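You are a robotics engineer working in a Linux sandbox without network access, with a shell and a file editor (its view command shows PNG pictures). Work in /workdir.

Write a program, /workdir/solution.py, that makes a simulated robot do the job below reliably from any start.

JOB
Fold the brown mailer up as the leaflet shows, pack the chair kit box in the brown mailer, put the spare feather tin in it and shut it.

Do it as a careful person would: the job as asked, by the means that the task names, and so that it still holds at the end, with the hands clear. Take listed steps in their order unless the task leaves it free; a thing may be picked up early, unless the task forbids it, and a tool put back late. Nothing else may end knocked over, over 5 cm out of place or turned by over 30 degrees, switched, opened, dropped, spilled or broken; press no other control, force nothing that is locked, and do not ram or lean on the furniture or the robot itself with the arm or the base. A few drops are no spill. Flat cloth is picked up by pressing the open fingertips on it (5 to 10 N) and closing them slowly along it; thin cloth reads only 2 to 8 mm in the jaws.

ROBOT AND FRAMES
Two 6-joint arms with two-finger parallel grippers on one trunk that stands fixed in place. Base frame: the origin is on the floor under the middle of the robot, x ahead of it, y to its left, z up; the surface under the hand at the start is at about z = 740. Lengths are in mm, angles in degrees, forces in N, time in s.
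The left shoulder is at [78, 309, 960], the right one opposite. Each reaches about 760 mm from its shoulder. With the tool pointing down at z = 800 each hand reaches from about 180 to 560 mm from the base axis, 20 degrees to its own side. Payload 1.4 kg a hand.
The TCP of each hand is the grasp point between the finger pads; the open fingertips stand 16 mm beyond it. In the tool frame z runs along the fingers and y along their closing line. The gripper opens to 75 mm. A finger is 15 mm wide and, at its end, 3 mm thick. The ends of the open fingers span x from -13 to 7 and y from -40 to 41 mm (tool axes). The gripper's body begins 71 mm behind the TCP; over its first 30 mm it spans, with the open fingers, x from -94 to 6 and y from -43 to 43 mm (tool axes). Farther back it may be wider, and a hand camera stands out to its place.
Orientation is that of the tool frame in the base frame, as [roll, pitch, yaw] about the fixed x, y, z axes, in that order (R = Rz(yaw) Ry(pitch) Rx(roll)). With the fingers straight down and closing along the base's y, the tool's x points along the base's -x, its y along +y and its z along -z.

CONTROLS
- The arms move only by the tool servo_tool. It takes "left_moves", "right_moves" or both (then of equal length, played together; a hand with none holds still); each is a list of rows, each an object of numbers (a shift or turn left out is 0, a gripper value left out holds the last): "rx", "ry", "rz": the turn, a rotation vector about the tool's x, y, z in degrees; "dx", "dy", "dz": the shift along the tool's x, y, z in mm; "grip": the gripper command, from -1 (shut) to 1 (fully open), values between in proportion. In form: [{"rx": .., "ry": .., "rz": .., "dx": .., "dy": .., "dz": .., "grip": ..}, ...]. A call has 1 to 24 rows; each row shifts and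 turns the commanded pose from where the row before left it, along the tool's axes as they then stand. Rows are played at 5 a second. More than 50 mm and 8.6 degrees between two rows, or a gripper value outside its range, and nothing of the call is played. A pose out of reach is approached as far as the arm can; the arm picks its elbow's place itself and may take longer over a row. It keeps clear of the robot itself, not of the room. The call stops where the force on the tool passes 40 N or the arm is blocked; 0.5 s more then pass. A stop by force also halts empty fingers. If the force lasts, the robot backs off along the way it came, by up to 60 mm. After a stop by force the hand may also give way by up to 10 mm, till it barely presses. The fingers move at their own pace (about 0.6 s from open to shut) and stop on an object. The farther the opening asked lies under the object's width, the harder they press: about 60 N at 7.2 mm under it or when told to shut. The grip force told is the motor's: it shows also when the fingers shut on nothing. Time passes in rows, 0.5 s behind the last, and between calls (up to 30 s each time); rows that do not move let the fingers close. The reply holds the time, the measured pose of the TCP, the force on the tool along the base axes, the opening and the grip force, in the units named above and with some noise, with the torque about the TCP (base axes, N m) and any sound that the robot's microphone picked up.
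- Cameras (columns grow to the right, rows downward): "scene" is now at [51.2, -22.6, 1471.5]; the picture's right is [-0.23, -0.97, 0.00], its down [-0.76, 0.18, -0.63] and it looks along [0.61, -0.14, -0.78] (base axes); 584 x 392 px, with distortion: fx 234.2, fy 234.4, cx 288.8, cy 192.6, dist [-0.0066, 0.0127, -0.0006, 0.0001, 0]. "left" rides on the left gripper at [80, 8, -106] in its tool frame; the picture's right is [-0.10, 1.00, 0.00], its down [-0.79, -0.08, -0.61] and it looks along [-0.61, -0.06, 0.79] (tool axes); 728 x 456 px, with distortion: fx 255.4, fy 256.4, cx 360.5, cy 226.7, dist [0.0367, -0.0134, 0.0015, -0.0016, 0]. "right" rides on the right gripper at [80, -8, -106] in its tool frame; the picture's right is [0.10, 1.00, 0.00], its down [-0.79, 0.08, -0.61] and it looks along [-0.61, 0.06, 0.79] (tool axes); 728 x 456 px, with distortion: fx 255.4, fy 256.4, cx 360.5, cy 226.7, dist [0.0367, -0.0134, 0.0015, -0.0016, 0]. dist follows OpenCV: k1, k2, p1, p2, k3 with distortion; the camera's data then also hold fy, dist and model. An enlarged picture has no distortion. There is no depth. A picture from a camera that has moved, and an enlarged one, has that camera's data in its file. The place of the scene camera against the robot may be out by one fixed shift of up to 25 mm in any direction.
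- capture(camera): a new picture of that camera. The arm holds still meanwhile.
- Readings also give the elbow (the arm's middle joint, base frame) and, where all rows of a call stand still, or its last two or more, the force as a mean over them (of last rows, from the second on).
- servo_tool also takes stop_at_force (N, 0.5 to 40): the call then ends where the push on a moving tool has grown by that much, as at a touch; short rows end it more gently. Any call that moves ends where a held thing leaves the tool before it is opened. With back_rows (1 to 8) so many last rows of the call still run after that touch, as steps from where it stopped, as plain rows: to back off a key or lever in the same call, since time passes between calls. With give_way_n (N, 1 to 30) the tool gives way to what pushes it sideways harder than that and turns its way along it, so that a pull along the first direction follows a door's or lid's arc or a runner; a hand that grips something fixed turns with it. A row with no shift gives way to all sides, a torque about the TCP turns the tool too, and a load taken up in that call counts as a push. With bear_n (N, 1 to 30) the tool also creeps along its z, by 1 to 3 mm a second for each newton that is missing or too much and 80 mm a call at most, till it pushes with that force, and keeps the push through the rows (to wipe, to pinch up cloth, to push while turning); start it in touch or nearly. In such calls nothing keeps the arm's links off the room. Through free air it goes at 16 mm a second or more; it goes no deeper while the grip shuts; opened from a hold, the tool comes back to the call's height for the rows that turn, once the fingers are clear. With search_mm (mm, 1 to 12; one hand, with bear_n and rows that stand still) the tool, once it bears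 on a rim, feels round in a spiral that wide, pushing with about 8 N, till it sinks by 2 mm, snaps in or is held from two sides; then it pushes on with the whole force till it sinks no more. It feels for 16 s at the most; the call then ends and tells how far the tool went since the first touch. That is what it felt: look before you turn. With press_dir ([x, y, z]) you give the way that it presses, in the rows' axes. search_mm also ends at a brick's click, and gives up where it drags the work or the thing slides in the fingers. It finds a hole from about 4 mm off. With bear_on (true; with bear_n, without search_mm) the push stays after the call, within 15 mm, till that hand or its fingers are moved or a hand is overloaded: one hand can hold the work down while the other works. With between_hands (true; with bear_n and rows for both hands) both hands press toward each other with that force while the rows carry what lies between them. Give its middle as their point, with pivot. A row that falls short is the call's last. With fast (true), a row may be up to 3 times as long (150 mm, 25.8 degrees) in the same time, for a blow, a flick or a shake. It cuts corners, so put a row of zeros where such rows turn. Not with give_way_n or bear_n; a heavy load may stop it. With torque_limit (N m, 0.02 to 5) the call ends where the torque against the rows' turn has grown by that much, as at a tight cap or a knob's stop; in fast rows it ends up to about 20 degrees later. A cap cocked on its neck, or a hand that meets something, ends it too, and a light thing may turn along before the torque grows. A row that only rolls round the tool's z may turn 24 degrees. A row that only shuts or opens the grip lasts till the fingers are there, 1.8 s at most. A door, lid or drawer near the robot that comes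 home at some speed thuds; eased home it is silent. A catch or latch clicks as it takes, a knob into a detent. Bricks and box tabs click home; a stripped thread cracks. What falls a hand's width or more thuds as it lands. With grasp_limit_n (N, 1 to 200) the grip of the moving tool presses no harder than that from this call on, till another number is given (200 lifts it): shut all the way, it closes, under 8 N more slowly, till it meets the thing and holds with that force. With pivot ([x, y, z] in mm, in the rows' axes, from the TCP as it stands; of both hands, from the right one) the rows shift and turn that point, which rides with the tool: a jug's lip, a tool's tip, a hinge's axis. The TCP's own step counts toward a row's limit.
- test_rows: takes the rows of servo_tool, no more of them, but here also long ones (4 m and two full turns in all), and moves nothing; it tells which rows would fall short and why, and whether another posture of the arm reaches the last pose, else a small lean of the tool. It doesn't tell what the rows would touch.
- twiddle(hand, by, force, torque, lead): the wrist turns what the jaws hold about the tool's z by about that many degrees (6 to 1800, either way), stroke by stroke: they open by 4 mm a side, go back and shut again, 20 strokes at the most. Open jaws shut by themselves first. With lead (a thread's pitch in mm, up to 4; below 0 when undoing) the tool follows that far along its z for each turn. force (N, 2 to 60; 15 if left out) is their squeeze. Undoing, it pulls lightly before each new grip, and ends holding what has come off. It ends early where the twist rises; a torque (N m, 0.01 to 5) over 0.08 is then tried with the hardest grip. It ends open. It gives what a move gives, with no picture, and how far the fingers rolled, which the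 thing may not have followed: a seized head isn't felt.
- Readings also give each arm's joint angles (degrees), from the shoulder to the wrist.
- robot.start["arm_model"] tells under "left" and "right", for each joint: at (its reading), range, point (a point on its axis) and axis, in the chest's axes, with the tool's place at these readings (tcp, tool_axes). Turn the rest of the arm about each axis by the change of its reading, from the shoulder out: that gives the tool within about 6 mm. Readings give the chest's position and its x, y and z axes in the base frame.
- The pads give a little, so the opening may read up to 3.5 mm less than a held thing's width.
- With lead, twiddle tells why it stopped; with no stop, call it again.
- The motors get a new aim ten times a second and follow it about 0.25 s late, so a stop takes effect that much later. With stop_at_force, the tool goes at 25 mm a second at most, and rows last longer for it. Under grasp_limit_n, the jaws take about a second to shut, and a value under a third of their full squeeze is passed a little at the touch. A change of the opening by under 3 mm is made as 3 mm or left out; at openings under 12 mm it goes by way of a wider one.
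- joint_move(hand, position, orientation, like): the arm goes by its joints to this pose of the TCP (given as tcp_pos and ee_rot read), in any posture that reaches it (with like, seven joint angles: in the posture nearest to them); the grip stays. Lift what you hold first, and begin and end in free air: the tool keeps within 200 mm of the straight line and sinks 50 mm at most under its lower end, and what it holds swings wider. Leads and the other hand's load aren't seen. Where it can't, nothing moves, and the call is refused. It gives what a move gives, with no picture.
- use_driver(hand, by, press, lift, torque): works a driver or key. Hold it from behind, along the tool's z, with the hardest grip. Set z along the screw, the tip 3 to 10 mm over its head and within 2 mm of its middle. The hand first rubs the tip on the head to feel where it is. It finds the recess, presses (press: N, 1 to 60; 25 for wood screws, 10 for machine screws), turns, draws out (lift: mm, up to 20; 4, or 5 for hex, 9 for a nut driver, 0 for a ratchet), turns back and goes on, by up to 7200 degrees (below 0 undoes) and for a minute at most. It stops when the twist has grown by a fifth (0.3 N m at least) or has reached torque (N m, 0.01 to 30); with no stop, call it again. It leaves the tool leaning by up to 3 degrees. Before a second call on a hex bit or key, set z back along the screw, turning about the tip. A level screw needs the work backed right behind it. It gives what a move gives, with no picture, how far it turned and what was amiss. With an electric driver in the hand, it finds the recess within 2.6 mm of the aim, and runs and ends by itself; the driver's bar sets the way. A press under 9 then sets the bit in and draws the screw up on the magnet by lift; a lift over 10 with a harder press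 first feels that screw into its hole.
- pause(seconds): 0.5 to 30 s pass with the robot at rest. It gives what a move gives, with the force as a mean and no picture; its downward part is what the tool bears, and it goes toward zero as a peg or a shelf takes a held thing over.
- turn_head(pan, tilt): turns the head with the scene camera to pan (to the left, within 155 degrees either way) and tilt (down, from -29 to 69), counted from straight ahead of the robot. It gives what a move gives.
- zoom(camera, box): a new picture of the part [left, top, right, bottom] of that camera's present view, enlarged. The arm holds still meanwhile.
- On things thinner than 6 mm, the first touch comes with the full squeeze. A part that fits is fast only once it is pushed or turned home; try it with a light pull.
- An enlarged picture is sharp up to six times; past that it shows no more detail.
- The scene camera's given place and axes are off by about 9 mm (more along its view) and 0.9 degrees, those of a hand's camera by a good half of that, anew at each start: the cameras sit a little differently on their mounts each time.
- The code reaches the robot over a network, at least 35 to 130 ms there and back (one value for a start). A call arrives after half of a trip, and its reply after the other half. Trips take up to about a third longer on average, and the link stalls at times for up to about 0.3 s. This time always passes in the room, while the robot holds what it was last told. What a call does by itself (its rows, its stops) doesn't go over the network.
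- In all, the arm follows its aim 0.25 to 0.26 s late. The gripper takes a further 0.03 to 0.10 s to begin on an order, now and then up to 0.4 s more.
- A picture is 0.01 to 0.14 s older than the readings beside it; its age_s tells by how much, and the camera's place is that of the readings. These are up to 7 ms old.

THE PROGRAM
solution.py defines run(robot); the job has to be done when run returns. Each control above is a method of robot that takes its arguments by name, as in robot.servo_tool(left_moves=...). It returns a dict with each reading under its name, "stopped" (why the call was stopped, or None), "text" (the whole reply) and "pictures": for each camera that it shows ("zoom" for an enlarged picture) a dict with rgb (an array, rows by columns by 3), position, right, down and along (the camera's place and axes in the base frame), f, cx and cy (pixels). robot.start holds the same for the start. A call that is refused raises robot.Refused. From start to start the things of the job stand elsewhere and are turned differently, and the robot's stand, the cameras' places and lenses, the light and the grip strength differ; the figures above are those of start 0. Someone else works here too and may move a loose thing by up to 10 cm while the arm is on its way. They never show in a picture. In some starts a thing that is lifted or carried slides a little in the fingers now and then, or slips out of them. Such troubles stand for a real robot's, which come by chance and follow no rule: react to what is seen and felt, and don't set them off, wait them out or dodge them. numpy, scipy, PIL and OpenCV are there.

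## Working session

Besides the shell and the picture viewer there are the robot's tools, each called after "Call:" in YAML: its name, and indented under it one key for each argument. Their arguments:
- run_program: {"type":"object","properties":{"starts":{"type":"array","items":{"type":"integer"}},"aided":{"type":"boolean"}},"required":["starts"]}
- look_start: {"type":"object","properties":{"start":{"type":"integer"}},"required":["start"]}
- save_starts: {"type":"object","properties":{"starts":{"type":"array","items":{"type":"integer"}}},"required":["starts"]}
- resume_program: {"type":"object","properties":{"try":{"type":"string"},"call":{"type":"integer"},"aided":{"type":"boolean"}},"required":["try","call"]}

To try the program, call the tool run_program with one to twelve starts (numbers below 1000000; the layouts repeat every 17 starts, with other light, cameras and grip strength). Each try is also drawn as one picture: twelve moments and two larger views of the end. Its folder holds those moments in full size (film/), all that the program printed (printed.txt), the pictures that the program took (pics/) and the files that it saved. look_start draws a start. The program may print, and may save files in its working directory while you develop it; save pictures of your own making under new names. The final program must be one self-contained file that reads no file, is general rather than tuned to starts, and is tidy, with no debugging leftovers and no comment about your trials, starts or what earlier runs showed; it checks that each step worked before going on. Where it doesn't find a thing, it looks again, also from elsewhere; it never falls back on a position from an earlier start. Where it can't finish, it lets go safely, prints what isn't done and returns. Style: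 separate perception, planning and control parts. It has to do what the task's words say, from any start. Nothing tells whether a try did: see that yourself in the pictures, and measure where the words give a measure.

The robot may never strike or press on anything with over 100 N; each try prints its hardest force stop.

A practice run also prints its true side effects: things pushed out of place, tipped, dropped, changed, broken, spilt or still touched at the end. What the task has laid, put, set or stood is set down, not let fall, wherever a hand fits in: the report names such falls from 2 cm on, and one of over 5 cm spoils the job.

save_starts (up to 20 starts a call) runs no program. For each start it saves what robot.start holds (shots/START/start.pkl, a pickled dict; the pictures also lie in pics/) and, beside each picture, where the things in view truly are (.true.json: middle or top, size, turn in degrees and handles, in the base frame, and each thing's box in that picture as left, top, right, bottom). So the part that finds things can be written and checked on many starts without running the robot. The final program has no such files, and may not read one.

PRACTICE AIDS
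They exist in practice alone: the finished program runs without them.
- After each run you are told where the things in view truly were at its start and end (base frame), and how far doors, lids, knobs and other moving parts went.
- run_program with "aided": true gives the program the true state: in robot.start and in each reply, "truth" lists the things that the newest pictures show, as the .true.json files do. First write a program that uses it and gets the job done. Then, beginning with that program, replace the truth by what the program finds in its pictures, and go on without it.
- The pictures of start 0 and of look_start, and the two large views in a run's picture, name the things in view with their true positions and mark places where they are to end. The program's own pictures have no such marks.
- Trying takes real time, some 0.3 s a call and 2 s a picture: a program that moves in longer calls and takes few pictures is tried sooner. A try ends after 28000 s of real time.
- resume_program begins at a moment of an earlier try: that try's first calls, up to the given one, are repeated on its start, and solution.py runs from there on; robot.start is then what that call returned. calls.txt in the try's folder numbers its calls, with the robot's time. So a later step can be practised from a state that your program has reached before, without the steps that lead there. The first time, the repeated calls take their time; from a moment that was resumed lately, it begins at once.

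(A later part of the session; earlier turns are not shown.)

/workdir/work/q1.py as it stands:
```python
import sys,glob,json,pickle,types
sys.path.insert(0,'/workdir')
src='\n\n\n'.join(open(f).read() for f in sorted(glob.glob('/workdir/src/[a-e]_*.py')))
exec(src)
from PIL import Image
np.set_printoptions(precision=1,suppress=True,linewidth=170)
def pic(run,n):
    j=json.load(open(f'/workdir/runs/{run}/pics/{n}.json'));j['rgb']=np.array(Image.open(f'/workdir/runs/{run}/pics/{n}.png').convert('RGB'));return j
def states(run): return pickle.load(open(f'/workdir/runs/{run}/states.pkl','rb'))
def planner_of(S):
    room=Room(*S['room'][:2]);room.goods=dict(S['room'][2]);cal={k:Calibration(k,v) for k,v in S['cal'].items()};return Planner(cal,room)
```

View /workdir/work/m1.png

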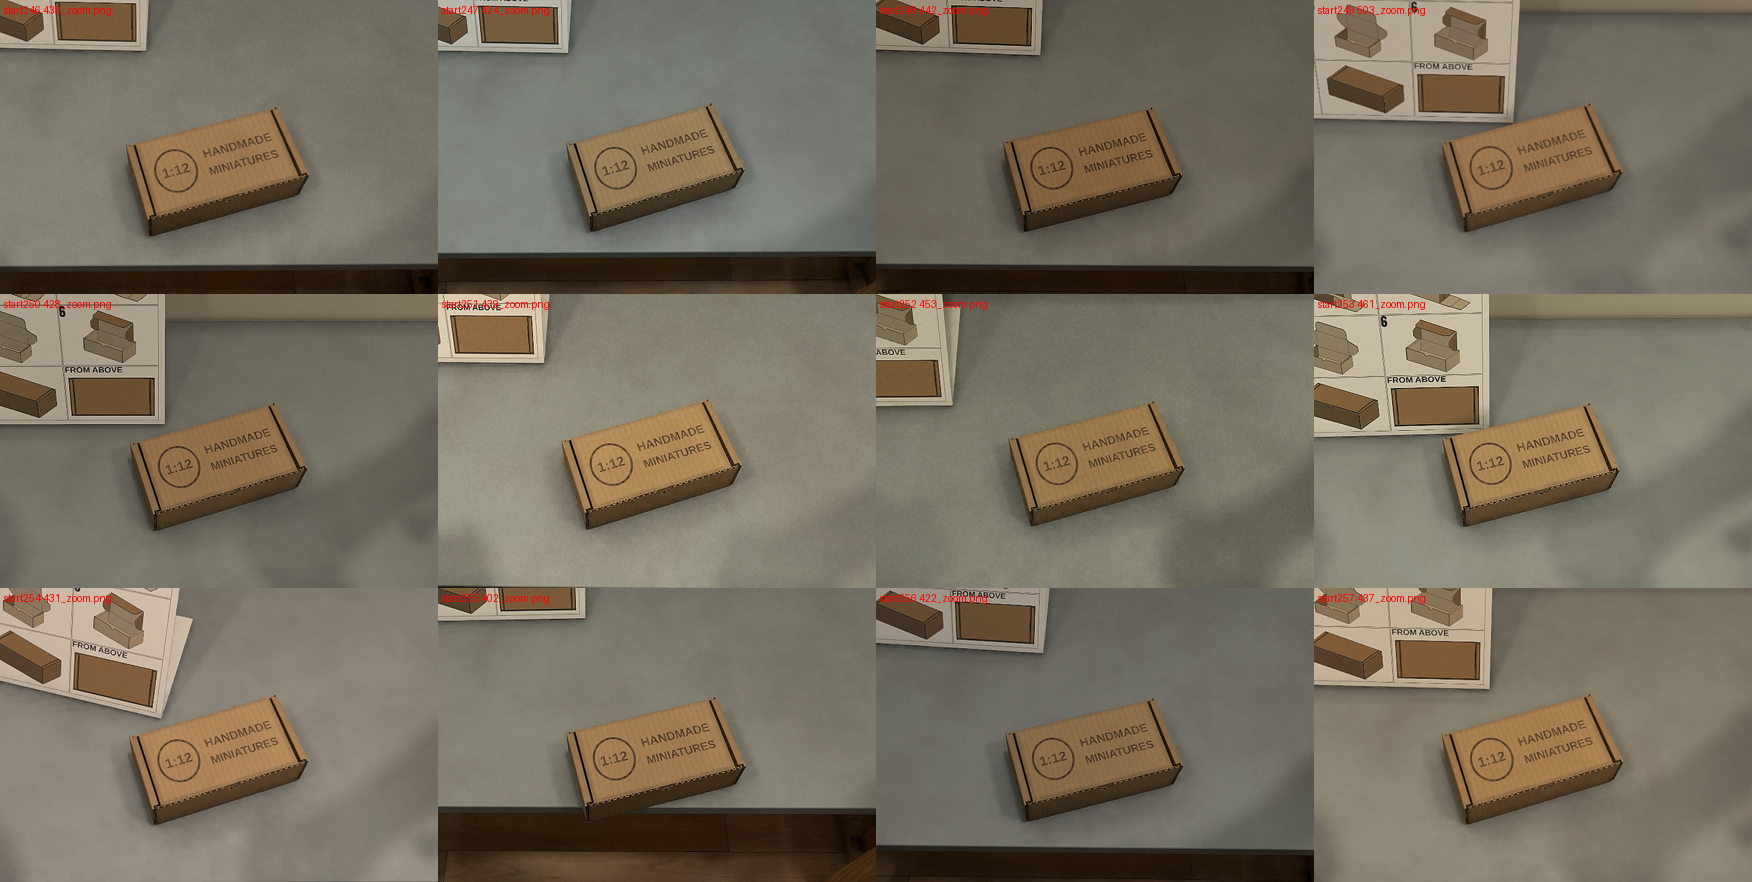

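View /workdir/work/m2.png

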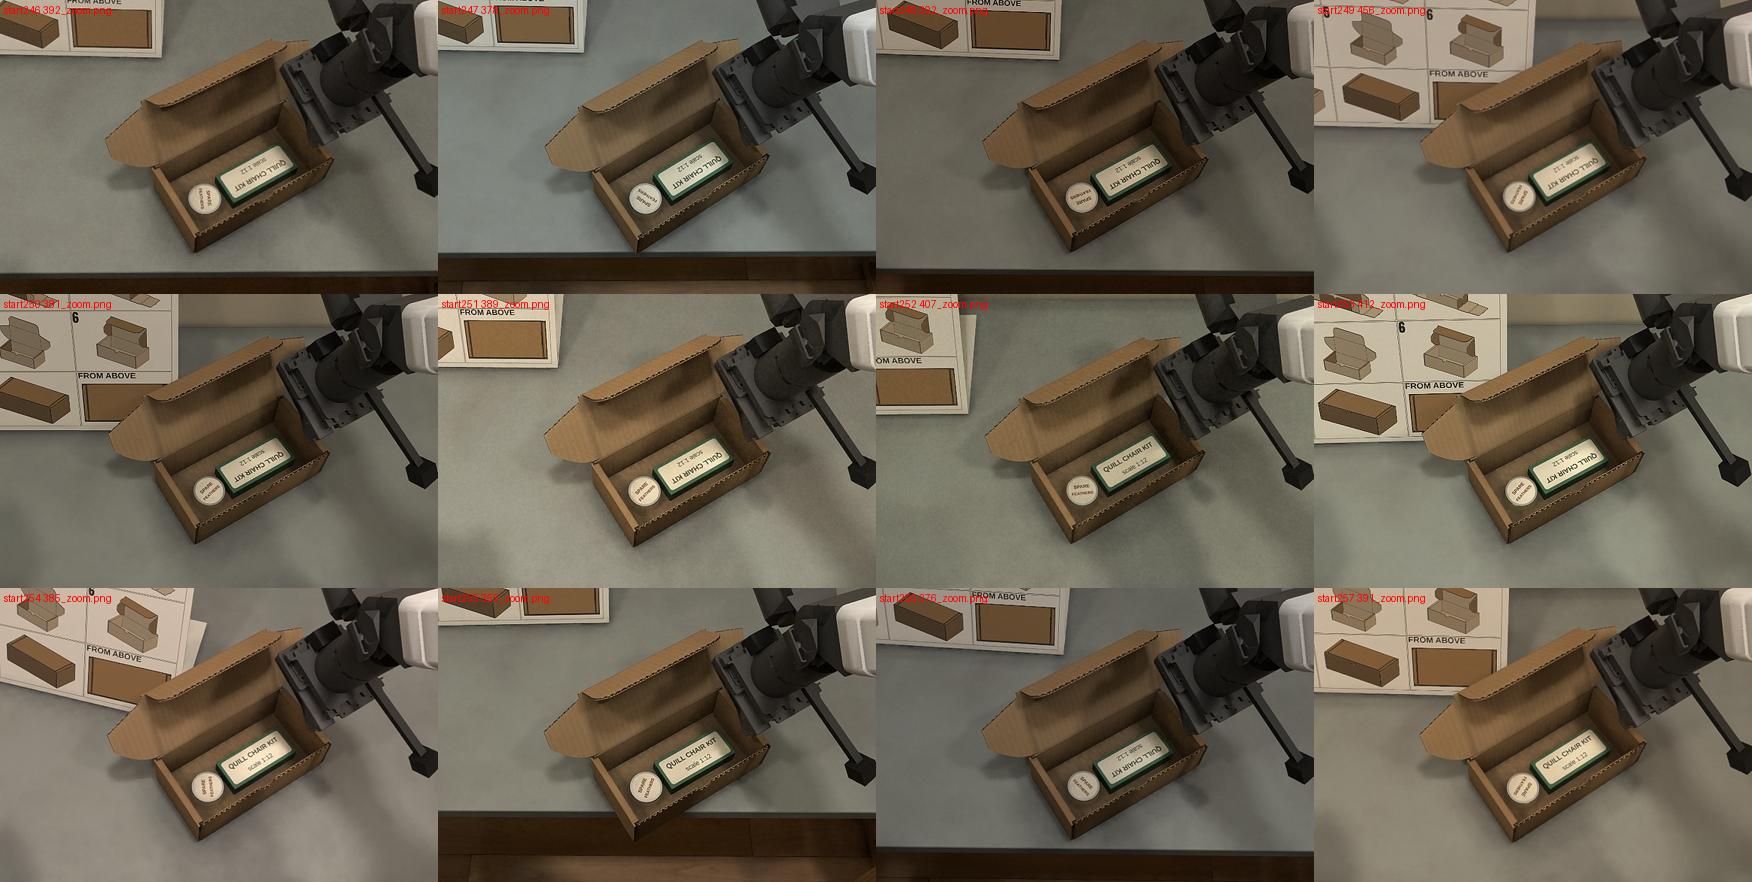

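View /workdir/work/end144.png

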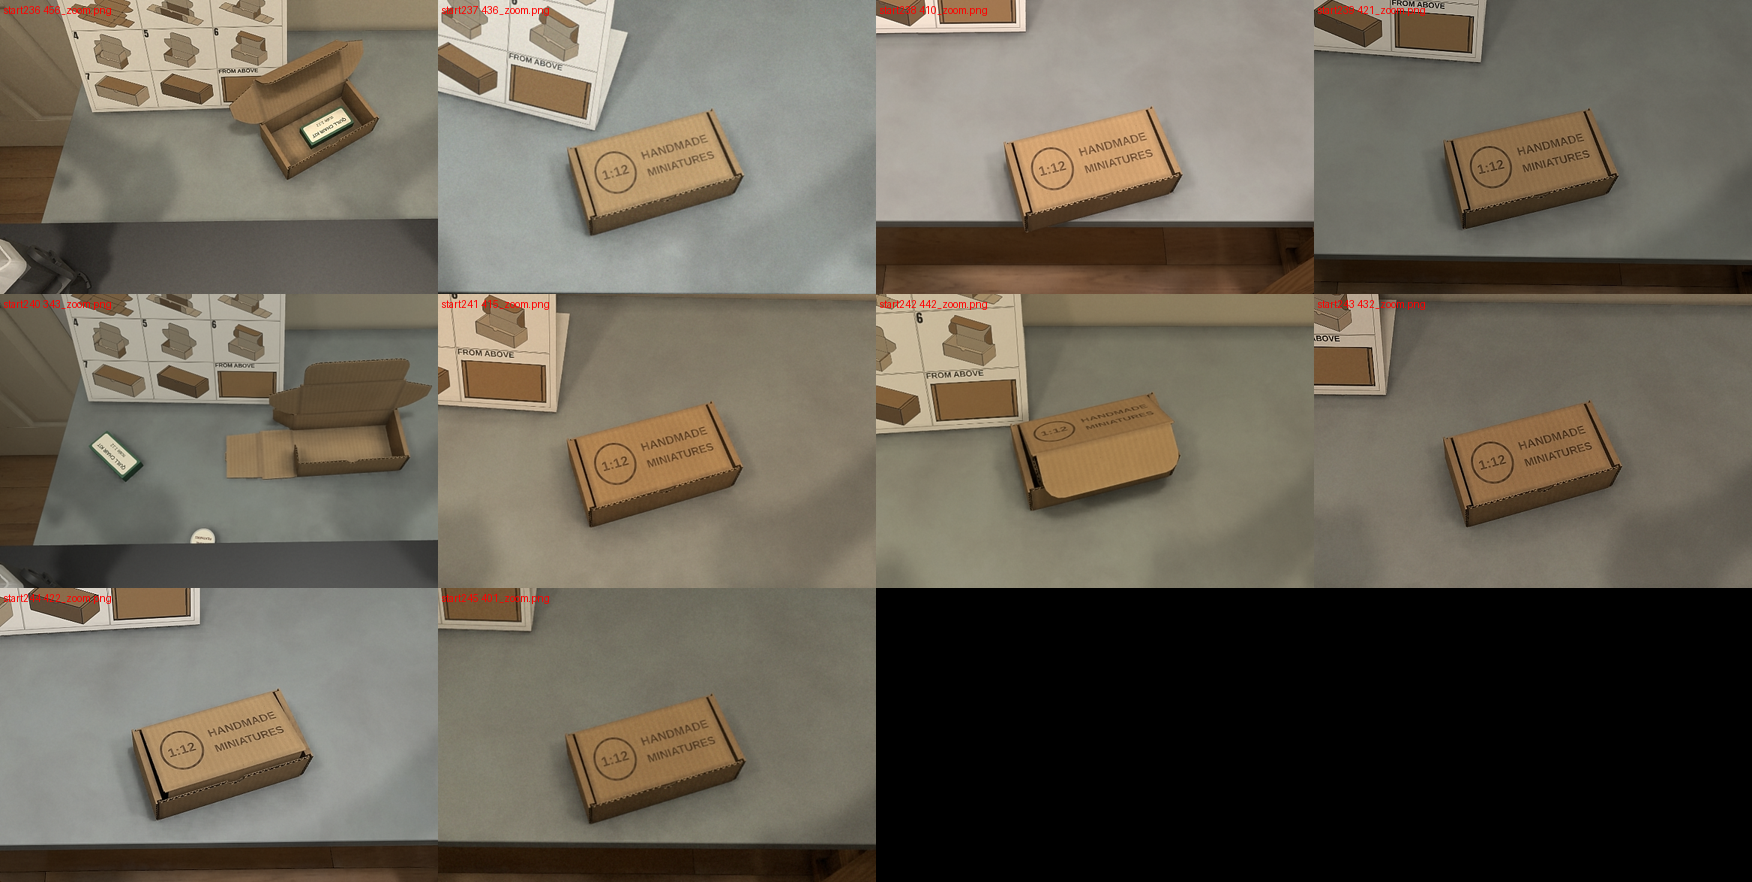

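```bash
cd /workdir; ls runs | tail -30; cmp solution.py work/final_v153.py && echo same; cat runs/144_start244/printed.txt | tail -30; tail -30 runs/144_start244/calls.txt | cut -c1-220; cat work/q_ajar.py
```

```text
144_start238
144_start239
144_start240
144_start241
144_start242
144_start243
144_start244
144_start245
145_start236
145_start240
145_start242
146_start242
147_start242
148_start242
149_start242
150_start242
151_start236
152_start236
153_start246
153_start247
153_start248
153_start249
153_start250
153_start251
153_start252
153_start253
153_start254
153_start255
153_start256
153_start257
same
The mailer is folded, packed and shut.
342 822.9 s zoom
343 826.9 s servo_tool
344 828.0 s servo_tool
345 828.1 s zoom
346 832.5 s servo_tool
347 835.5 s servo_tool
348 837.1 s servo_tool
349 837.3 s zoom
350 841.8 s servo_tool
351 847.1 s servo_tool
352 851.7 s pause
353 854.8 s servo_tool
354 855.0 s zoom
355 859.9 s servo_tool
356 861.0 s servo_tool
357 864.9 s servo_tool
358 868.9 s servo_tool
359 869.0 s zoom
360 869.9 s zoom
361 874.4 s servo_tool
362 874.5 s zoom
363 881.0 s servo_tool
364 883.7 s servo_tool
365 884.5 s servo_tool
366 889.8 s servo_tool
367 894.4 s pause
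368 897.8 s servo_tool
369 898.7 s joint_move
370 903.3 s servo_tool
371 903.4 s zoom
exec(open('q1.py').read())
S=states('145_start242')[342]
for n,spot in (('394_zoom',(366,-66,15)),('421_zoom',(394,-84,14))):
    p=pic('148_start242',n);view=View(p,chain(S['fix'],camera_pose(p))).balance(TABLE_MIDDLE)
    ev=Evidence(view,hiding=[],table_corner=S['room'][0])
    for g in ((91.5,88),(76,102),(70,110),(75,65),(62,70),(55,62),(45,62)):
        t=track_mailer(ev,vec(*spot),{**S['angles'],'lid':g[0],'tuck':g[1]},{'lid':8,'tuck':10},(8,3))
        print(n,g,round(t.score),round(t.fit,2),t.spot,t.angles['lid'],t.angles['tuck'])
```

```bash
cd /workdir; wc -l src/*; grep -n "def " src/e_job.py; grep -n "is_shut" -r src
```

```text
   436 src/a_model.py
   365 src/b_see.py
   138 src/b_zeyes.py
   419 src/c_keys.py
   316 src/c_plan.py
   405 src/d_move.py
   367 src/e_job.py
   147 src/z_dev.py
  2593 total
14:def half_rolled(s):
19:    def __init__(self, robot):
25:    def angle(self, name):
28:    def is_shut(self, lenient):
32:    def is_lid_lowered(self):
36:    def is_packed(self, name, lenient):
40:    def is_under_plate(self, name):
44:    def has_clicked(self, s):
47:    def steps(self):
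48:        def hinge(title, action, name, angle, tries, overtaken=self.is_lid_lowered):
69:    def todo(self):
73:    def attempt(self, step):
89:    def work(self):
94:    def survey(self):
106:    def fold_front_wall(self):
117:    def crack_front_wall(self, stance):
131:    def roll_front_wall(self, stance):
143:    def press_on(self, key):
147:    def lift_off(self, key):
150:    def lever_under_lid(self):
168:    def fold_back_wall(self):
189:    def fold_ear(self, name):
202:    def set_back_wall_upright(self):
211:    def roll_side_flap(self, s):
223:    def press_tab_home(self, hand, seats):
233:    def fold_side(self, s):
257:    def take_flap(self, astride):
263:    def fold_tuck(self):
275:    def draw_out(self, name):
285:    def pack(self, name):
298:    def fold_wing(self, s):
310:    def reopen_lid(self):
323:    def lower_lid(self):
331:    def lower_lid_again(self):
345:    def shut_lid(self):
355:def run(robot):
src/e_job.py:28:    def is_shut(self, lenient):
src/e_job.py:67:        return steps + [Step('shut the lid', self.shut_lid, self.is_shut, 5, LID_OUTCOMES)]
```

```bash
cd /workdir; cat src/e_job.py; cat work/q1.py; cat src/z_dev.py; cat work/t_flap.py
```

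```text
# ======================================================================================
# The job
# ======================================================================================

# A step's done is asked strictly while it has tries left, and leniently after that. Its outcomes are the hinge
# angles that it may leave behind when it is broken off.
Step = namedtuple('Step', 'title action done tries outcomes', defaults=((),))
SHUT = {'back': 91.2, 'lid': 91.5, 'tuck': 88}
LID_OUTCOMES = [SHUT, {'lid': 75, 'tuck': 65}, {'lid': 53, 'tuck': 62}, {'lid': 24, 'tuck': 70}, {'lid': -8, 'tuck': 72}]


def half_rolled(s):
    return {(part, s): 52 for part in SIDE_PARTS}


class Job:
    def __init__(self, robot):
        self.rig = Rig(robot)
        self.eyes = Eyes(robot, self.rig)
        self.hands, self.tries, self.under_way = None, Counter(), None
        self.stalled, self.clicks_before, self.laid, self.free_misses = False, {}, set(), 8

    def angle(self, name):
        return self.eyes.angles.get(name, 0)

    def is_shut(self, lenient):
        """A lid whose tuck flap has missed the box springs back much farther than this."""
        return self.angle('lid') > 82 - 3 * lenient

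    def is_lid_lowered(self):
        """Then neither the walls nor what is under the lid can be got at any more."""
        return self.tries['shut the lid'] > 0 and self.angle('lid') > 5

    def is_packed(self, name, lenient):
        packed = self.eyes.packed
        return name in packed and (lenient or name in self.laid and abs(packed[name][1] - slot_for(name, packed)[1]) < 4)

    def is_under_plate(self, name):
        goods = self.eyes.room.goods if self.eyes.room else {}
        return name in goods and goods[name][0] < 170

    def has_clicked(self, s):
        return self.rig.clicks > self.clicks_before.get(s, np.inf)

    def steps(self):
        def hinge(title, action, name, angle, tries, overtaken=self.is_lid_lowered):
            outcomes = [{name: share * angle} for share in (0.35, 0.7, 1.15)] + [RAISED_BACK] * (name == 'back')
            return Step(title, action, lambda lenient: self.angle(name) >= angle - 10 * lenient or overtaken(), tries, outcomes)
        steps = [Step(f'calibrate the {hand} hand', lambda hand=hand: self.hands.calibrate(hand),
                      lambda lenient, hand=hand: self.rig.calibrations[hand].fitted, 3) for hand in SIDE]
        steps += [Step(f'draw the {name} out from under the robot', partial(self.draw_out, name),
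                       lambda lenient, name=name: lenient or not self.is_under_plate(name), 6) for name in SIZES]
        steps += [hinge('fold the front wall up', self.fold_front_wall, 'front', 58, 20, lambda: self.angle('back') > 20),
                  hinge('fold the back wall up', self.fold_back_wall, 'back', 78, 5, lambda: self.angle(('front ear', -1)) > 40)]
        for side in ('right', 'left'):
            s = SIDE[side]
            steps += [hinge(f'fold the {side} {ear} in', partial(self.fold_ear, (ear, s)), (ear, s), 72, 5)
                      for ear in ('front ear', 'back ear')]
            steps += [Step(f'lock the {side} wall', partial(self.fold_side, s),
                           lambda lenient, s=s: is_locked(self.eyes.angles, s) and (lenient or self.has_clicked(s)),
                           5, [locked_side(s), half_rolled(s)])]
        steps += [hinge('crease the tuck flap', self.fold_tuck, 'tuck', 52, 4)]
        steps += [Step(f'pack the {name}', partial(self.pack, name), partial(self.is_packed, name), 8) for name in ('kit', 'tin')]
        steps += [hinge(f'fold the {side} wing in', partial(self.fold_wing, s), ('wing', s), 90, 4) for side, s in SIDE.items()]
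        return steps + [Step('shut the lid', self.shut_lid, self.is_shut, 5, LID_OUTCOMES)]

    def todo(self):
        return [step for step in self.steps()
                if step.title == self.under_way or not step.done(self.tries[step.title] >= step.tries)]

    def attempt(self, step):
        """The step stays under way, and so counts as not done, until a look has shown what came of it."""
        self.tries[step.title] += 1
        self.under_way = step.title
        try:
            step.action()
        except (Trouble, self.rig.robot.Refused) as trouble:
            print(f'Trouble in the step "{step.title}": {trouble}')
            if isinstance(trouble, TooNear):
                self.hands.planner.shy_from_body()
            if isinstance(trouble, Missed) and self.free_misses:
                self.free_misses -= 1
                self.tries[step.title] -= 1
            self.hands.recover(step.outcomes)
        self.under_way = None

    def work(self):
        """Always takes on the first step that is not, or no longer, done."""
        while (todo := self.todo()) and self.tries[todo[0].title] < todo[0].tries:
            self.attempt(todo[0])

    def survey(self):
        for hand in SIDE:
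            self.rig.stow(hand)
        for pan, tilt in ((0, 60), (-8, 55), (8, 64), (-25, 55), (20, 50)):
            with suppress(Trouble):
                self.eyes.survey(pan, tilt)
                self.hands = Hands(self.rig, self.eyes)
                return
        raise Trouble('the mailer, the leaflet, the kit box and the tin were not all found')

    # ------------------------------------------------------------ the walls

    def fold_front_wall(self):
        stance = self.hands.place_blank()
        before = self.angle('front')
        bend = self.crack_front_wall(stance) if before < 13 + 12 * self.stalled else self.roll_front_wall(stance)
        self.eyes.angles['front'] = 0.55 * bend
        if bend > 100:
            self.hands.park(stance.hand)
        self.eyes.look({'front': 22}, [{}, {'front': before}])
        self.hands.planner.slipped[stance.manner] += self.angle('front') < max(before + 2, 13)
        self.stalled = self.angle('front') < before + 2 and not self.stalled

    def crack_front_wall(self, stance):
        hand, stand = stance.hand, crack_stand(stance)
        self.hands.approach(hand, shifted(stand, 40 * Z))
        for lean, seconds in ((22, 0.5), (stance.lean, 3)):
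            self.hands.move(hand, touch_down(stand), 7)
            self.rig.grip(hand, WALL + np.repeat([1.8, -1.4, -4.6], 2), grasp_limit_n=28)
            keys = crack_keys(stance, self.rig.grip(hand, [0] * 2, grasp_limit_n=10), lean)
            self.hands.move(hand, keys, 8, 3, pinching=True)
            self.rig.pause(seconds)
            self.rig.grip(hand, [stand.width] * 2)
            self.hands.move(hand, [shifted(stand, 8 * Z)])
        self.hands.move(hand, [shifted(stand, 70 * Z)], 25)
        return stance.lean + 4

    def roll_front_wall(self, stance):
        hand, (stand, stroke) = stance.hand, fold_keys(stance, self.angle('front'))
        self.hands.approach(hand, shifted(stand, 70 * Z))
        self.hands.move(hand, touch_down(stand), 8, grasp_limit_n=10)
        self.hands.move(hand, [stand] + stroke[:2], 6, 2.5, pinching=True)
        self.hands.move(hand, stroke[1:], 8, 4.5, pinching=True)
        self.rig.pause(4)
        free = opened(stroke[-1], 75)
        self.hands.move(hand, [stroke[-1], free._replace(force=-6 * Z), shifted(free, 3 * Z), shifted(free, 55 * Z),
                               shifted(opened(stand, 75), 85 * Z)], 18, pinching=True)
        return stroke[-1].card['front']

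    def press_on(self, key):
        self.hands.go_to('left', shifted(key, 45 * Z))
        self.hands.move('left', touch_down(key), 9)

    def lift_off(self, key):
        self.hands.move('left', [shifted(key, -3 * Z), shifted(key, 5 * Z), shifted(key, 85 * Z)], 16)

    def lever_under_lid(self):
        """The left hand tilts the blank by its front wall, so that the right one can get under the lid and raise it."""
        hands, entry = self.hands, rod_entry()
        hands.approach('right', entry[0])
        hands.move_hold([LIFT_CLAMP.key, LIFTED], 14, 4)
        hands.move('right', entry, 15)
        hands.move_hold([shifted(LIFT_CLAMP.key, vec(-3, 0, 3))], 12, 4)
        hands.let_go()
        self.eyes.look({'back': 10, 'front': 15}, [{'back': 4}], 20, hidden=True)
        self.press_on(BASE_HOLD)
        hands.move('right', [rod_key(*row) for row in ROD[:5]] + [rod_at(91)], 16)
        self.rig.pause(4)
        hands.move('right', [rod_at(angle) for angle in (80, 65, 50, 30)], 20)
        self.lift_off(BASE_HOLD)
        self.eyes.look({'back': 12, 'front': 10}, [{'back': 44}, {'back': 0}], 30)
        if self.angle('back') < 20:
            raise Trouble('the finger missed the lid')

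    def fold_back_wall(self):
        hands = self.hands
        hands.prepare(STAGES['back'])
        if self.angle('back') < 25:
            self.lever_under_lid()
        else:
            hands.let_go()
            behind = rod_at(max(self.angle('back') - 15, 20))
            hands.approach('right', drawn_back(behind, 90))
            hands.move('right', [behind], 15)
        self.press_on(FLAP_HOLD)
        hands.move('right', [rod_key(*row) for row in ROD if row[0] > self.angle('back')], 14)
        hands.move('right', overbend_keys(), 8)
        self.rig.pause(7)
        hands.move('right', overbend_keys(((160, 66, 0), (140, 85, 0))) + [rod_at(angle) for angle in (120, 108, 95, 80, 72)]
                   + [drawn_back(rod_at(72), 90)], 22)
        self.lift_off(FLAP_HOLD)
        self.eyes.angles.update(RAISED_BACK)
        hands.park('left', 'right')
        self.eyes.look({}, [{'front': 60}, {'front': 30}, {'back': 55}], 20, spring=18)

    def fold_ear(self, name):
        hands, hand = self.hands, STAGES[name].hand
        hands.prepare(STAGES[name])
        stroke = ear_keys(name, self.eyes.angles)
        hands.approach(hand, drawn_back(stroke[0], 30))
        hands.move(hand, stroke, 10)
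        self.rig.pause(5)
        back = [eased(key) for key in ear_keys(name, {**self.eyes.angles, name: 50})[-2:0:-1]]
        hands.move(hand, back + [drawn_back(back[-1], 70)], 15)
        self.eyes.angles[name] = 86
        hands.park(hand)
        self.eyes.look({name: 25}, [{}, {name: 45}, {name: 0}])

    def set_back_wall_upright(self):
        keys = upright_keys(self.angle('back'))
        self.hands.approach('right', drawn_back(keys[0], 30))
        self.hands.move('right', keys, 6)
        self.rig.pause(1)
        behind = upright_keys(96)[0]
        self.hands.move('right', [behind, drawn_back(behind, 45)])
        self.eyes.look({}, [{'back': 92}, {}])

    def roll_side_flap(self, s):
        hands, stage, entry = self.hands, STAGES['inner', s], flap_entry(s)
        if s < 0 and self.angle('back') < 87:
            self.set_back_wall_upright()
        hands.approach(stage.hand, entry[0])
        hands.move_hold([flap_lift(stage.clamp, s)], 5, 1)
        hands.move(stage.hand, entry, 9)
        hands.move_hold([stage.clamp.key, pinned(stage.clamp.key)], 4)
        self.eyes.look({('outer', s): 8})
        self.clicks_before[s] = self.rig.clicks
        hands.move(stage.hand, roll_keys(s), 9, pinching=True, grasp_limit_n=15)

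    def press_tab_home(self, hand, seats):
        self.hands.go_to(hand, shifted(seats[0], 25 * Z))
        for seat in seats:
            self.hands.move(hand, [shifted(seat, 25 * Z)] + touch_down(seat), 5)
            self.rig.pause(2)
            slipped_off = self.rig.tip(hand)[2] < TABLE_Z + WALL - 2
            self.hands.move(hand, [shifted(seat, 3 * Z), shifted(seat, 30 * Z)])
            if not slipped_off:
                return

    def fold_side(self, s):
        hands, hand, (reach, _, off, clear) = self.hands, STAGES['inner', s].hand, lock_keys(s)
        hands.prepare(STAGES['inner', s])
        if is_locked(self.eyes.angles, s):
            reach[0] = opened(reach[0], 45)
            hands.approach(hand, shifted(reach[0], 60 * Z))
        else:
            self.roll_side_flap(s)
        for roll in (22, 28, 16):
            hands.move(hand, reach, 4, pinching=True, grasp_limit_n=60)
            self.rig.grip(hand, [0] * 3, pinching=True, grasp_limit_n=22)
            hands.move(hand, lock_keys(s, roll)[1], 8, 2, pinching=True)
            hands.move(hand, [off], 12, 4, pinching=True)
            if self.has_clicked(s):
                break
            reach = reach[-3:]
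        hands.move(hand, [clear])
        if self.has_clicked(s):
            self.press_tab_home(hand, seat_keys(s))
        hands.park(hand)
        self.eyes.look({('wing', s): 20, **dict.fromkeys(half_rolled(s), 12)}, [locked_side(s), half_rolled(s), {}])

    # ------------------------------------------------------------ the goods and the lid

    def take_flap(self, astride):
        self.hands.approach('left', drawn_back(astride, 60))
        self.hands.move('left', [astride], 15)
        if self.rig.grip('left', [0] * 5, grasp_limit_n=30) < 1:
            raise Trouble('the fingers missed the tuck flap')

    def fold_tuck(self):
        hands = self.hands
        hands.prepare(STAGES['tuck'])
        self.take_flap(opened(tuck_key(self.eyes.angles), 40))
        hands.move('left', [key for key in tuck_keys() if key.card['tuck'] > self.angle('tuck')])
        self.rig.pause(4)
        back = tuck_keys(((-52, 110), (-35, 80)))
        hands.move('left', back)
        self.rig.grip('left', [45] * 3)
        hands.move('left', [drawn_back(opened(back[-1], 45), 70)], 20)
        self.eyes.look({'lid': 15, 'tuck': 22}, [{'lid': -24, 'tuck': 72}])

    def draw_out(self, name):
        """The hand has to lie far back to get under the robot's plate; the mailer may have to make room for that first."""
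        self.hands.stand_clear()
        point = vec(NEAR_BODY - 55, self.eyes.good_place(name)[0][1], TABLE_Z)
        try:
            self.hands.transfer(name, [([point + 30 * Z, point - 2 * Z], None)])
        except NoWay:
            if self.angle('back') > 60:
                self.hands.prepare(STAGES['aside'], name)

    def pack(self, name):
        hands, eyes = self.hands, self.eyes
        self.laid.discard(name)
        hands.prepare(STAGES['pack'], name)
        hands.stand_clear()
        ways = packing_ways(slot_for(name, eyes.packed), name in eyes.packed)
        try:
            hands.transfer(name, [(apply(on_table(eyes.spot), way), eyes.spot[2] - 90) for way in ways])
            self.laid.add(name)
        except NoWay:
            if name not in eyes.packed:
                hands.set_aside(name)

    def fold_wing(self, s):
        hands, name = self.hands, ('wing', s)
        hand = STAGES[name].hand
        hands.prepare(STAGES[name])
        stroke = wing_keys(s, self.eyes.angles)
        hands.approach(hand, shifted(stroke[0], s * 38 * Y))
        hands.move(hand, stroke, 10)
        self.rig.pause(4)
        back = [eased(key) for key in wing_keys(s, {**self.eyes.angles, name: 70})[-2:0:-1]]
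        hands.move(hand, back + [shifted(drawn_back(back[-1], 60), s * 20 * Y)], 15)
        self.eyes.look({name: 6, 'lid': 12, 'tuck': 10}, [{name: 101}, {name: 55}, {}])

    def reopen_lid(self):
        """A lid that stands half way down is too low for its flap to be swung in."""
        hands, (*stroke, end) = self.hands, reopen_keys(self.eyes.angles)
        self.take_flap(opened(stroke[0], 24))
        hands.move('left', stroke, 9)
        self.rig.pause(6)
        hands.move('left', [stroke[-1], end], 9)
        self.rig.grip('left', [20] * 3)
        hands.move('left', [drawn_back(opened(end, 20), 60)], 15)
        self.eyes.angles.update(lid=end.card['lid'], tuck=end.card['tuck'])
        hands.park('left')
        self.eyes.look({'lid': 15, 'tuck': 15})

    def lower_lid(self):
        hands, stroke = self.hands, shut_keys(self.eyes.angles)
        hands.approach('left', shifted(stroke[0], 35 * Z))
        hands.move('left', stroke, 7, 4, pinching=True, grasp_limit_n=15)
        self.rig.pause(4)
        hands.move('left', [shifted(stroke[-1], 5 * Z), shifted(stroke[-1], 70 * Z)], 10)
        self.eyes.angles.update(lid=SHUT['lid'], tuck=SHUT['tuck'])

    def lower_lid_again(self):
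        """The mailer can no longer be gripped, so the right hand presses on its wall to keep it from sliding or tipping."""
        hands, eyes, above = self.hands, self.eyes, shifted(drawn_back(STEADYING, 30), 10 * Z)
        hands.stand_clear()
        eyes.look({'lid': 10, 'tuck': 10}, [{}, *LID_OUTCOMES[2:]])
        if hands.planner.margin(Stage('left', shut_keys(eyes.angles), [STEADYING], eyes.angles), eyes.spot)[0] < -12:
            raise Trouble('the lid cannot be reached where the mailer is')
        hands.approach('right', above)
        hands.move('right', [above, *touch_down(STEADYING)], 6)
        if 40 < self.angle('lid') <= 70:
            self.reopen_lid()
        self.lower_lid()
        hands.move('right', [shifted(STEADYING, 4 * Z), above, drawn_back(above, 40)], 10)

    def shut_lid(self):
        if self.is_lid_lowered():
            self.lower_lid_again()
        else:
            self.hands.prepare(STAGES['lid'])
            self.lower_lid()
        self.hands.park('left', 'right')
        self.eyes.look({'lid': 15}, LID_OUTCOMES)


def run(robot):
    job = Job(robot)
    try:
        job.survey()
        job.work()
    except (Trouble, robot.Refused) as trouble:
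        print('Giving up:', trouble)
    if job.hands:
        with suppress(Trouble, robot.Refused):
            job.hands.let_go()
            job.hands.park(*SIDE)
    todo = job.todo()
    print('Not done: ' + '; '.join(step.title for step in todo) if todo else 'The mailer is folded, packed and shut.')
import sys,glob,json,pickle,types
sys.path.insert(0,'/workdir')
src='\n\n\n'.join(open(f).read() for f in sorted(glob.glob('/workdir/src/[a-e]_*.py')))
exec(src)
from PIL import Image
np.set_printoptions(precision=1,suppress=True,linewidth=170)
def pic(run,n):
    j=json.load(open(f'/workdir/runs/{run}/pics/{n}.json'));j['rgb']=np.array(Image.open(f'/workdir/runs/{run}/pics/{n}.png').convert('RGB'));return j
def states(run): return pickle.load(open(f'/workdir/runs/{run}/states.pkl','rb'))
def planner_of(S):
    room=Room(*S['room'][:2]);room.goods=dict(S['room'][2]);cal={k:Calibration(k,v) for k,v in S['cal'].items()};return Planner(cal,room)


# ---------------------------------------------------------------- DEV TAIL
import pickle, time, glob, os, traceback
np.set_printoptions(precision=1, suppress=True, linewidth=190)
DEV = dict(n=0, truth=None, G=None, states={}, log=[], t0=time.time())
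def pname(n):
    w=n.replace('brown mailer','').split();s={'left':1,'right':-1}.get(w[0]);r=' '.join(w[1:] if s else w)
    r={'front wall':'front','back wall':'back','tuck flap':'tuck','outer wall':'outer','wall top':'top','inner wall':'inner','lid wing':'wing'}.get(r,r)
    return (r,s) if s else r
def short(n): return n[:2] if isinstance(n,str) else 'rl'[n[1]>0]+''.join(w[0] for w in n[0].split())
def tidy(s): return re.sub(r'\[ ','[',re.sub(r'\.(?=[ \]])','',re.sub(' +',' ',s)))
LOG=open('dev.txt','w')
def say(*a):
    LOG.write(tidy(' '.join(map(str,a)))+'\n');LOG.flush()
class Spy:
    def __init__(s,robot): s.r=robot;s.start=robot.start;s.Refused=robot.Refused
    def __getattr__(s,name):
        def call(**k):
            DEV['n']+=1;r=getattr(s.r,name)(**k)
            if r.get('truth'):
                DEV['truth']=r['truth']
                for t in r['truth']:
                    if 'brown' not in t['name'] and 'centre' in t:
                        c=vec(*t['centre']);o=DEV.setdefault(t['name'],c)
                        if norm(c-o)>1.6 and not DEV.get('carrying'): say('   MOVED',DEV['n'],t['name'],o,c-o);DEV[t['name']]=c
            if 'time_s' in r: DEV['time']=r['time_s']
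            if name=='joint_move': say('   anchor',DEV['n'],k['hand'],vec(*r[k['hand']+'_tcp_pos'])-k['position'],r['stopped'])
            if name=='servo_tool':
                for l in r['text'].split('\n'):
                    if re.search('stopped|heard|out of reach|refused',l): say('   >>',DEV['n'],l[:170])
            return r
        return call
def truth_spot(name='brown mailer'):
    t=[t for t in DEV['truth'] or [] if t['name']==name]
    if not t: return None
    s=vec(*t[0]['centre'][:2],t[0]['yaw']+90*(name=='brown mailer'))
    if DEV['G'] is None: return s
    return vec(*chain(DEV['G'],on_table(s))[0][:2],wrap(s[2]+rvec(DEV['G'][1])[2]))
def truth_angles(): return {pname(t['name']):t['now'] for t in DEV['truth'] or [] if 'now' in t}
def report(eyes):
    T=truth_angles();s=truth_spot();o=[]
    for n in PANELS:
        b=eyes.angles.get(n,0)
        if abs(b)>2 or abs(T.get(n,0))>2: o.append('%s%.0f'%(short(n),b)+('(%.0f)'%T[n] if n in T and abs(T[n]-b)>2.5 else '?'*(bool(T) and n not in T)))
    return '%s%s %s'%(eyes.spot.round(),'' if s is None else ' e%s'%(eyes.spot-s),' '.join(o))
_track=track_mailer
def track_mailer(*a):
    t=_track(*a);DEV['fits'].append('%.2f:%.0f'%(t.fit,t.score))
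    v=a[0].view;pickle.dump(dict(n=DEV['n'],picture=v.picture if DEV.get('last')!=DEV['n'] else None,pose=v.pose,arms=DEV['arms'] if DEV.get('last')!=DEV['n'] else None,args=a[1:],got=tuple(t),ts=truth_spot(),ta=truth_angles()),LOOKS);LOOKS.flush();DEV['last']=DEV['n']
    return t
LOOKS=open('looks.pkl','wb')
DEV['fits']=[]
_look=Eyes.look
def look(s,*a,**k):
    DEV['fits']=[];DEV['arms']=[tuple(np.float32(x) for x in a) for a in s.rig.in_sight()]
    try: _look(s,*a,**k)
    finally: say('  look',DEV['n'],'/'.join(DEV['fits']),report(s))
Eyes.look=look
_survey=Eyes.survey
def survey(s,*a):
    try: _survey(s,*a)
    except Trouble as e: say('survey',a,e);raise
    t=truth_spot()
    if t is not None: DEV['G']=chain(on_table(s.spot),inverse(on_table(t)))
    say('survey',s.spot,'leaflet',s.room.leaflet,'table',s.room.table,s.room.goods)
Eyes.survey=survey
_shift=Eyes.shift_world
def shift_world(s,d):
    _shift(s,d)
    if DEV['G'] is not None: DEV['G']=chain((d,np.eye(3)),DEV['G'])
Eyes.shift_world=shift_world
_good=spot_good
def spot_good(view,name,*a,**k):
    s,f=_good(view,name,*a,**k);t=truth_spot({'kit':'chair kit box','tin':'spare feather tin'}[name])
    say('   good',DEV['n'],name,s.round(),'%.2f'%f,'' if t is None else 'e%s'%vec(*(s-t)[:2],wrap(s[2]-t[2],180)*(name=='kit')));return s,f
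_fit=fit_calibration
def fit_calibration(h,S):
    c,m=_fit(h,S);say('  cal',h,len(S),'misfit',m,'offsets',c.values[0],'base',c.values[4]);return c,m
_sight=Eyes.sighting
def sighting(s,h):
    try: return _sight(s,h)
    except Trouble as e: say('   sighting',DEV['n'],e);raise
Eyes.sighting=sighting
_play=Rig.play
def play(s,hand,aims,*a,**k):
    try: _play(s,hand,aims,*a,**k)
    finally:
        if DEV.get('eyes') is not None and DEV['eyes'].spot is not None:
            P=inverse(on_table(DEV['eyes'].spot));c=s.calibrations[hand];a=chain(P,c.posture(solve(hand,s.pose(hand)))[:2]);b=chain(P,c.posture(solve(hand,s.aims[hand][:2]))[:2])
            fr=[f for f in traceback.extract_stack() if f.name not in('play','move','grip','move_hold','travel','go','go_to')][-1]
            say('     .',DEV['n'],fr.name,hand[0],len(aims),'tip',(a[0]+a[1]@TIP).round(),'lead',(b[0]+b[1]@TIP-a[0]-a[1]@TIP).round(),'%.1f'%norm(rvec(a[1].T@b[1])),'F',(P[1]@s.reading[hand+'_force']).round(),'w',s.width(hand))
Rig.play=play
for _n in ('take','carry','set_aside'):
    def _wrap(f,n):
        def g(s,*a): say('  ',n,DEV['n'],*[tuple(x) if isinstance(x,tuple) else x for x in a]);return f(s,*a)
        return g
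    setattr(Hands,_n,_wrap(getattr(Hands,_n),_n))
_place=Hands.place_blank
def place_blank(s):
    st=_place(s);say('   stance',DEV['n'],*st);return st
Hands.place_blank=place_blank
_transfer=Hands.transfer
def transfer(s,*a):
    DEV['carrying']=True
    try: _transfer(s,*a)
    finally: DEV['carrying']=False
Hands.transfer=transfer
def plain(job,index):
    e,h=job.eyes,job.hands
    return dict(index=index,cal={k:c.values if c.fitted else None for k,c in job.rig.calibrations.items()},aims={k:tuple(a) for k,a in job.rig.aims.items()},
      reading={k:v for k,v in job.rig.reading.items() if k not in('pictures','truth')},mounts=e.mounts,fix=e.fix,wide=(e.wide.picture,e.wide.pose),spot=e.spot,angles=dict(e.angles),
      room=(e.room.table,e.room.leaflet,dict(e.room.goods)),hold=h.hold and (tuple(h.hold.clamp),)+tuple(h.hold[1:]),packed=dict(e.packed),laid=set(job.laid),clicks=(job.rig.clicks,dict(job.clicks_before)),G=DEV['G'])
def restore(robot,S):
    job=Job.__new__(Job);real=robot.start;robot.start=dict(S['reading'],pictures={h:S['wide'][0] for h in SIDE});job.__init__(robot);e=job.eyes
    for k,v in S['cal'].items():
        if v is not None: job.rig.calibrations[k]=Calibration(k,v)
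    job.rig.aims={k:Aim(*a) for k,a in S['aims'].items()};e.mounts,e.fix,e.spot,e.angles=S['mounts'],S['fix'],S['spot'],S['angles']
    e.wide=View(*S['wide']).balance(TABLE_MIDDLE);e.room=Room(*S['room'][:2]);e.room.goods=S['room'][2];job.hands=Hands(job.rig,e)
    job.hands.hold=S['hold'] and Hold(Clamp(*S['hold'][0]),*S['hold'][1:]);e.packed=S['packed'];job.laid=S.get('laid',set());DEV['G']=S['G'];job.rig.clicks,job.clicks_before=S.get('clicks',(0,{s:-1 for s in (1,-1) if is_locked(e.angles,s)}));return job
def run(robot):
    robot=Spy(robot);index=0
    if CFG.get('resume'):
        name,call=CFG['resume'];S=pickle.load(open(glob.glob('/workdir/runs/%s*/states.pkl'%name)[0],'rb'))[call];DEV['n']=call;job=restore(robot,S);index=S['index']
    else:
        job=Job(robot);job.survey()
    DEV['eyes']=job.eyes;titles=[st.title for st in job.steps()];fails=0
    def save(i): DEV['states'][DEV['n']]=plain(job,i);pickle.dump(DEV['states'],open('states.pkl','wb'))
    def attempt(st):
        i=titles.index(st.title);save(i)
        if i>=CFG.get('until',99): raise SystemExit('until')
        def action():
            nonlocal fails
            say('STEP',i,st.title,'call',DEV['n'],'t=%s'%DEV.get('time'),'real %.0f'%(time.time()-DEV['t0']),job.eyes.packed or '');print(i,end=' ')
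            try: st.action()
            except Trouble as e:
                say('TROUBLE',DEV['n'],e,[f.name for f in traceback.extract_tb(e.__traceback__)][2:]);fails+=1
                if fails>CFG.get('fails',99): raise SystemExit('trouble %s'%e)
                raise
        Job.attempt(job,st._replace(action=action))
    job.attempt=attempt
    try:
        if CFG.get('test'): return CFG['test'](job)
        job.work();save(99);print('TODO' if job.todo() else 'DONE',[st.title for st in job.todo()[:1]])
    except (Trouble,SystemExit) as e: print('GAVE UP',e);say('GAVE UP',e)
    except Exception as e: say(traceback.format_exc()[-900:]);raise
    say('END',DEV['n'],DEV.get('time'),'real %.0f'%(time.time()-DEV['t0']),report(job.eyes))
def fresh(job):
    job.rig.pause(0.5)
    for h in SIDE: job.rig.aims[h]=Aim(*job.rig.pose(h),job.rig.width(h))
    job.rig.adrift.update(SIDE);job.eyes.overview()
def test(job):
    fresh(job);e=job.eyes;e.spot=vec(366,-66,14.7);e.angles.update(lid=52,tuck=59);job.tries['shut the lid']=1
    e.look({'lid':10,'tuck':15})
    for _ in range(2):
        job.attempt(job.steps()[-1])
        if job.is_shut(0): break
    print(report(e))
CFG=dict(resume=('145_start242',342),test=test)
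```

```bash
cd /workdir; ls runs/144_start244 runs/144_start244/pics | tail -40; cat work/tiles.py; cat work/endz.py
```

```text
353_zoom.json
353_zoom.png
354_zoom.json
354_zoom.png
356_left.json
356_left.png
358_left.json
358_left.png
360_left.json
360_left.png
370_zoom.json
370_zoom.png
371_zoom.json
371_zoom.png
373_zoom.json
373_zoom.png
377_zoom.json
377_zoom.png
379_zoom.json
379_zoom.png
385_zoom.json
385_zoom.png
390_zoom.json
390_zoom.png
391_zoom.json
391_zoom.png
394_zoom.json
394_zoom.png
398_zoom.json
398_zoom.png
404_zoom.json
404_zoom.png
409_zoom.json
409_zoom.png
410_zoom.json
410_zoom.png
412_zoom.json
412_zoom.png
422_zoom.json
422_zoom.png
import sys
from PIL import Image, ImageDraw
d,fs=sys.argv[1],sys.argv[2:]
W,H=440,290;n=3
o=Image.new('RGB',(W*n,H*((len(fs)+n-1)//n)))
for i,f in enumerate(fs):
    im=Image.open(f'/workdir/runs/{d}/pics/{f}.png').convert('RGB').resize((W,H));ImageDraw.Draw(im).text((4,4),f,fill=(255,0,0));o.paste(im,(W*(i%n),H*(i//n)))
o.save('/workdir/work/m2.png')
import sys,glob,re
from PIL import Image, ImageDraw
run=sys.argv[1];ds=sorted(glob.glob('/workdir/runs/%s_start*'%run));W,H=438,294
o=Image.new('RGB',(W*4,H*((len(ds)+3)//4)))
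for i,d in enumerate(ds):
    fs=sorted(glob.glob(d+'/pics/*zoom.png'),key=lambda f:int(re.search(r'(\d+)_zoom',f).group(1)))
    im=Image.open(fs[-1]).convert('RGB').resize((W,H));ImageDraw.Draw(im).text((4,4),d.split('_')[-1]+' '+fs[-1].split('/')[-1],fill=(255,0,0));o.paste(im,(W*(i%4),H*(i//4)))
o.save('m1.png')
```

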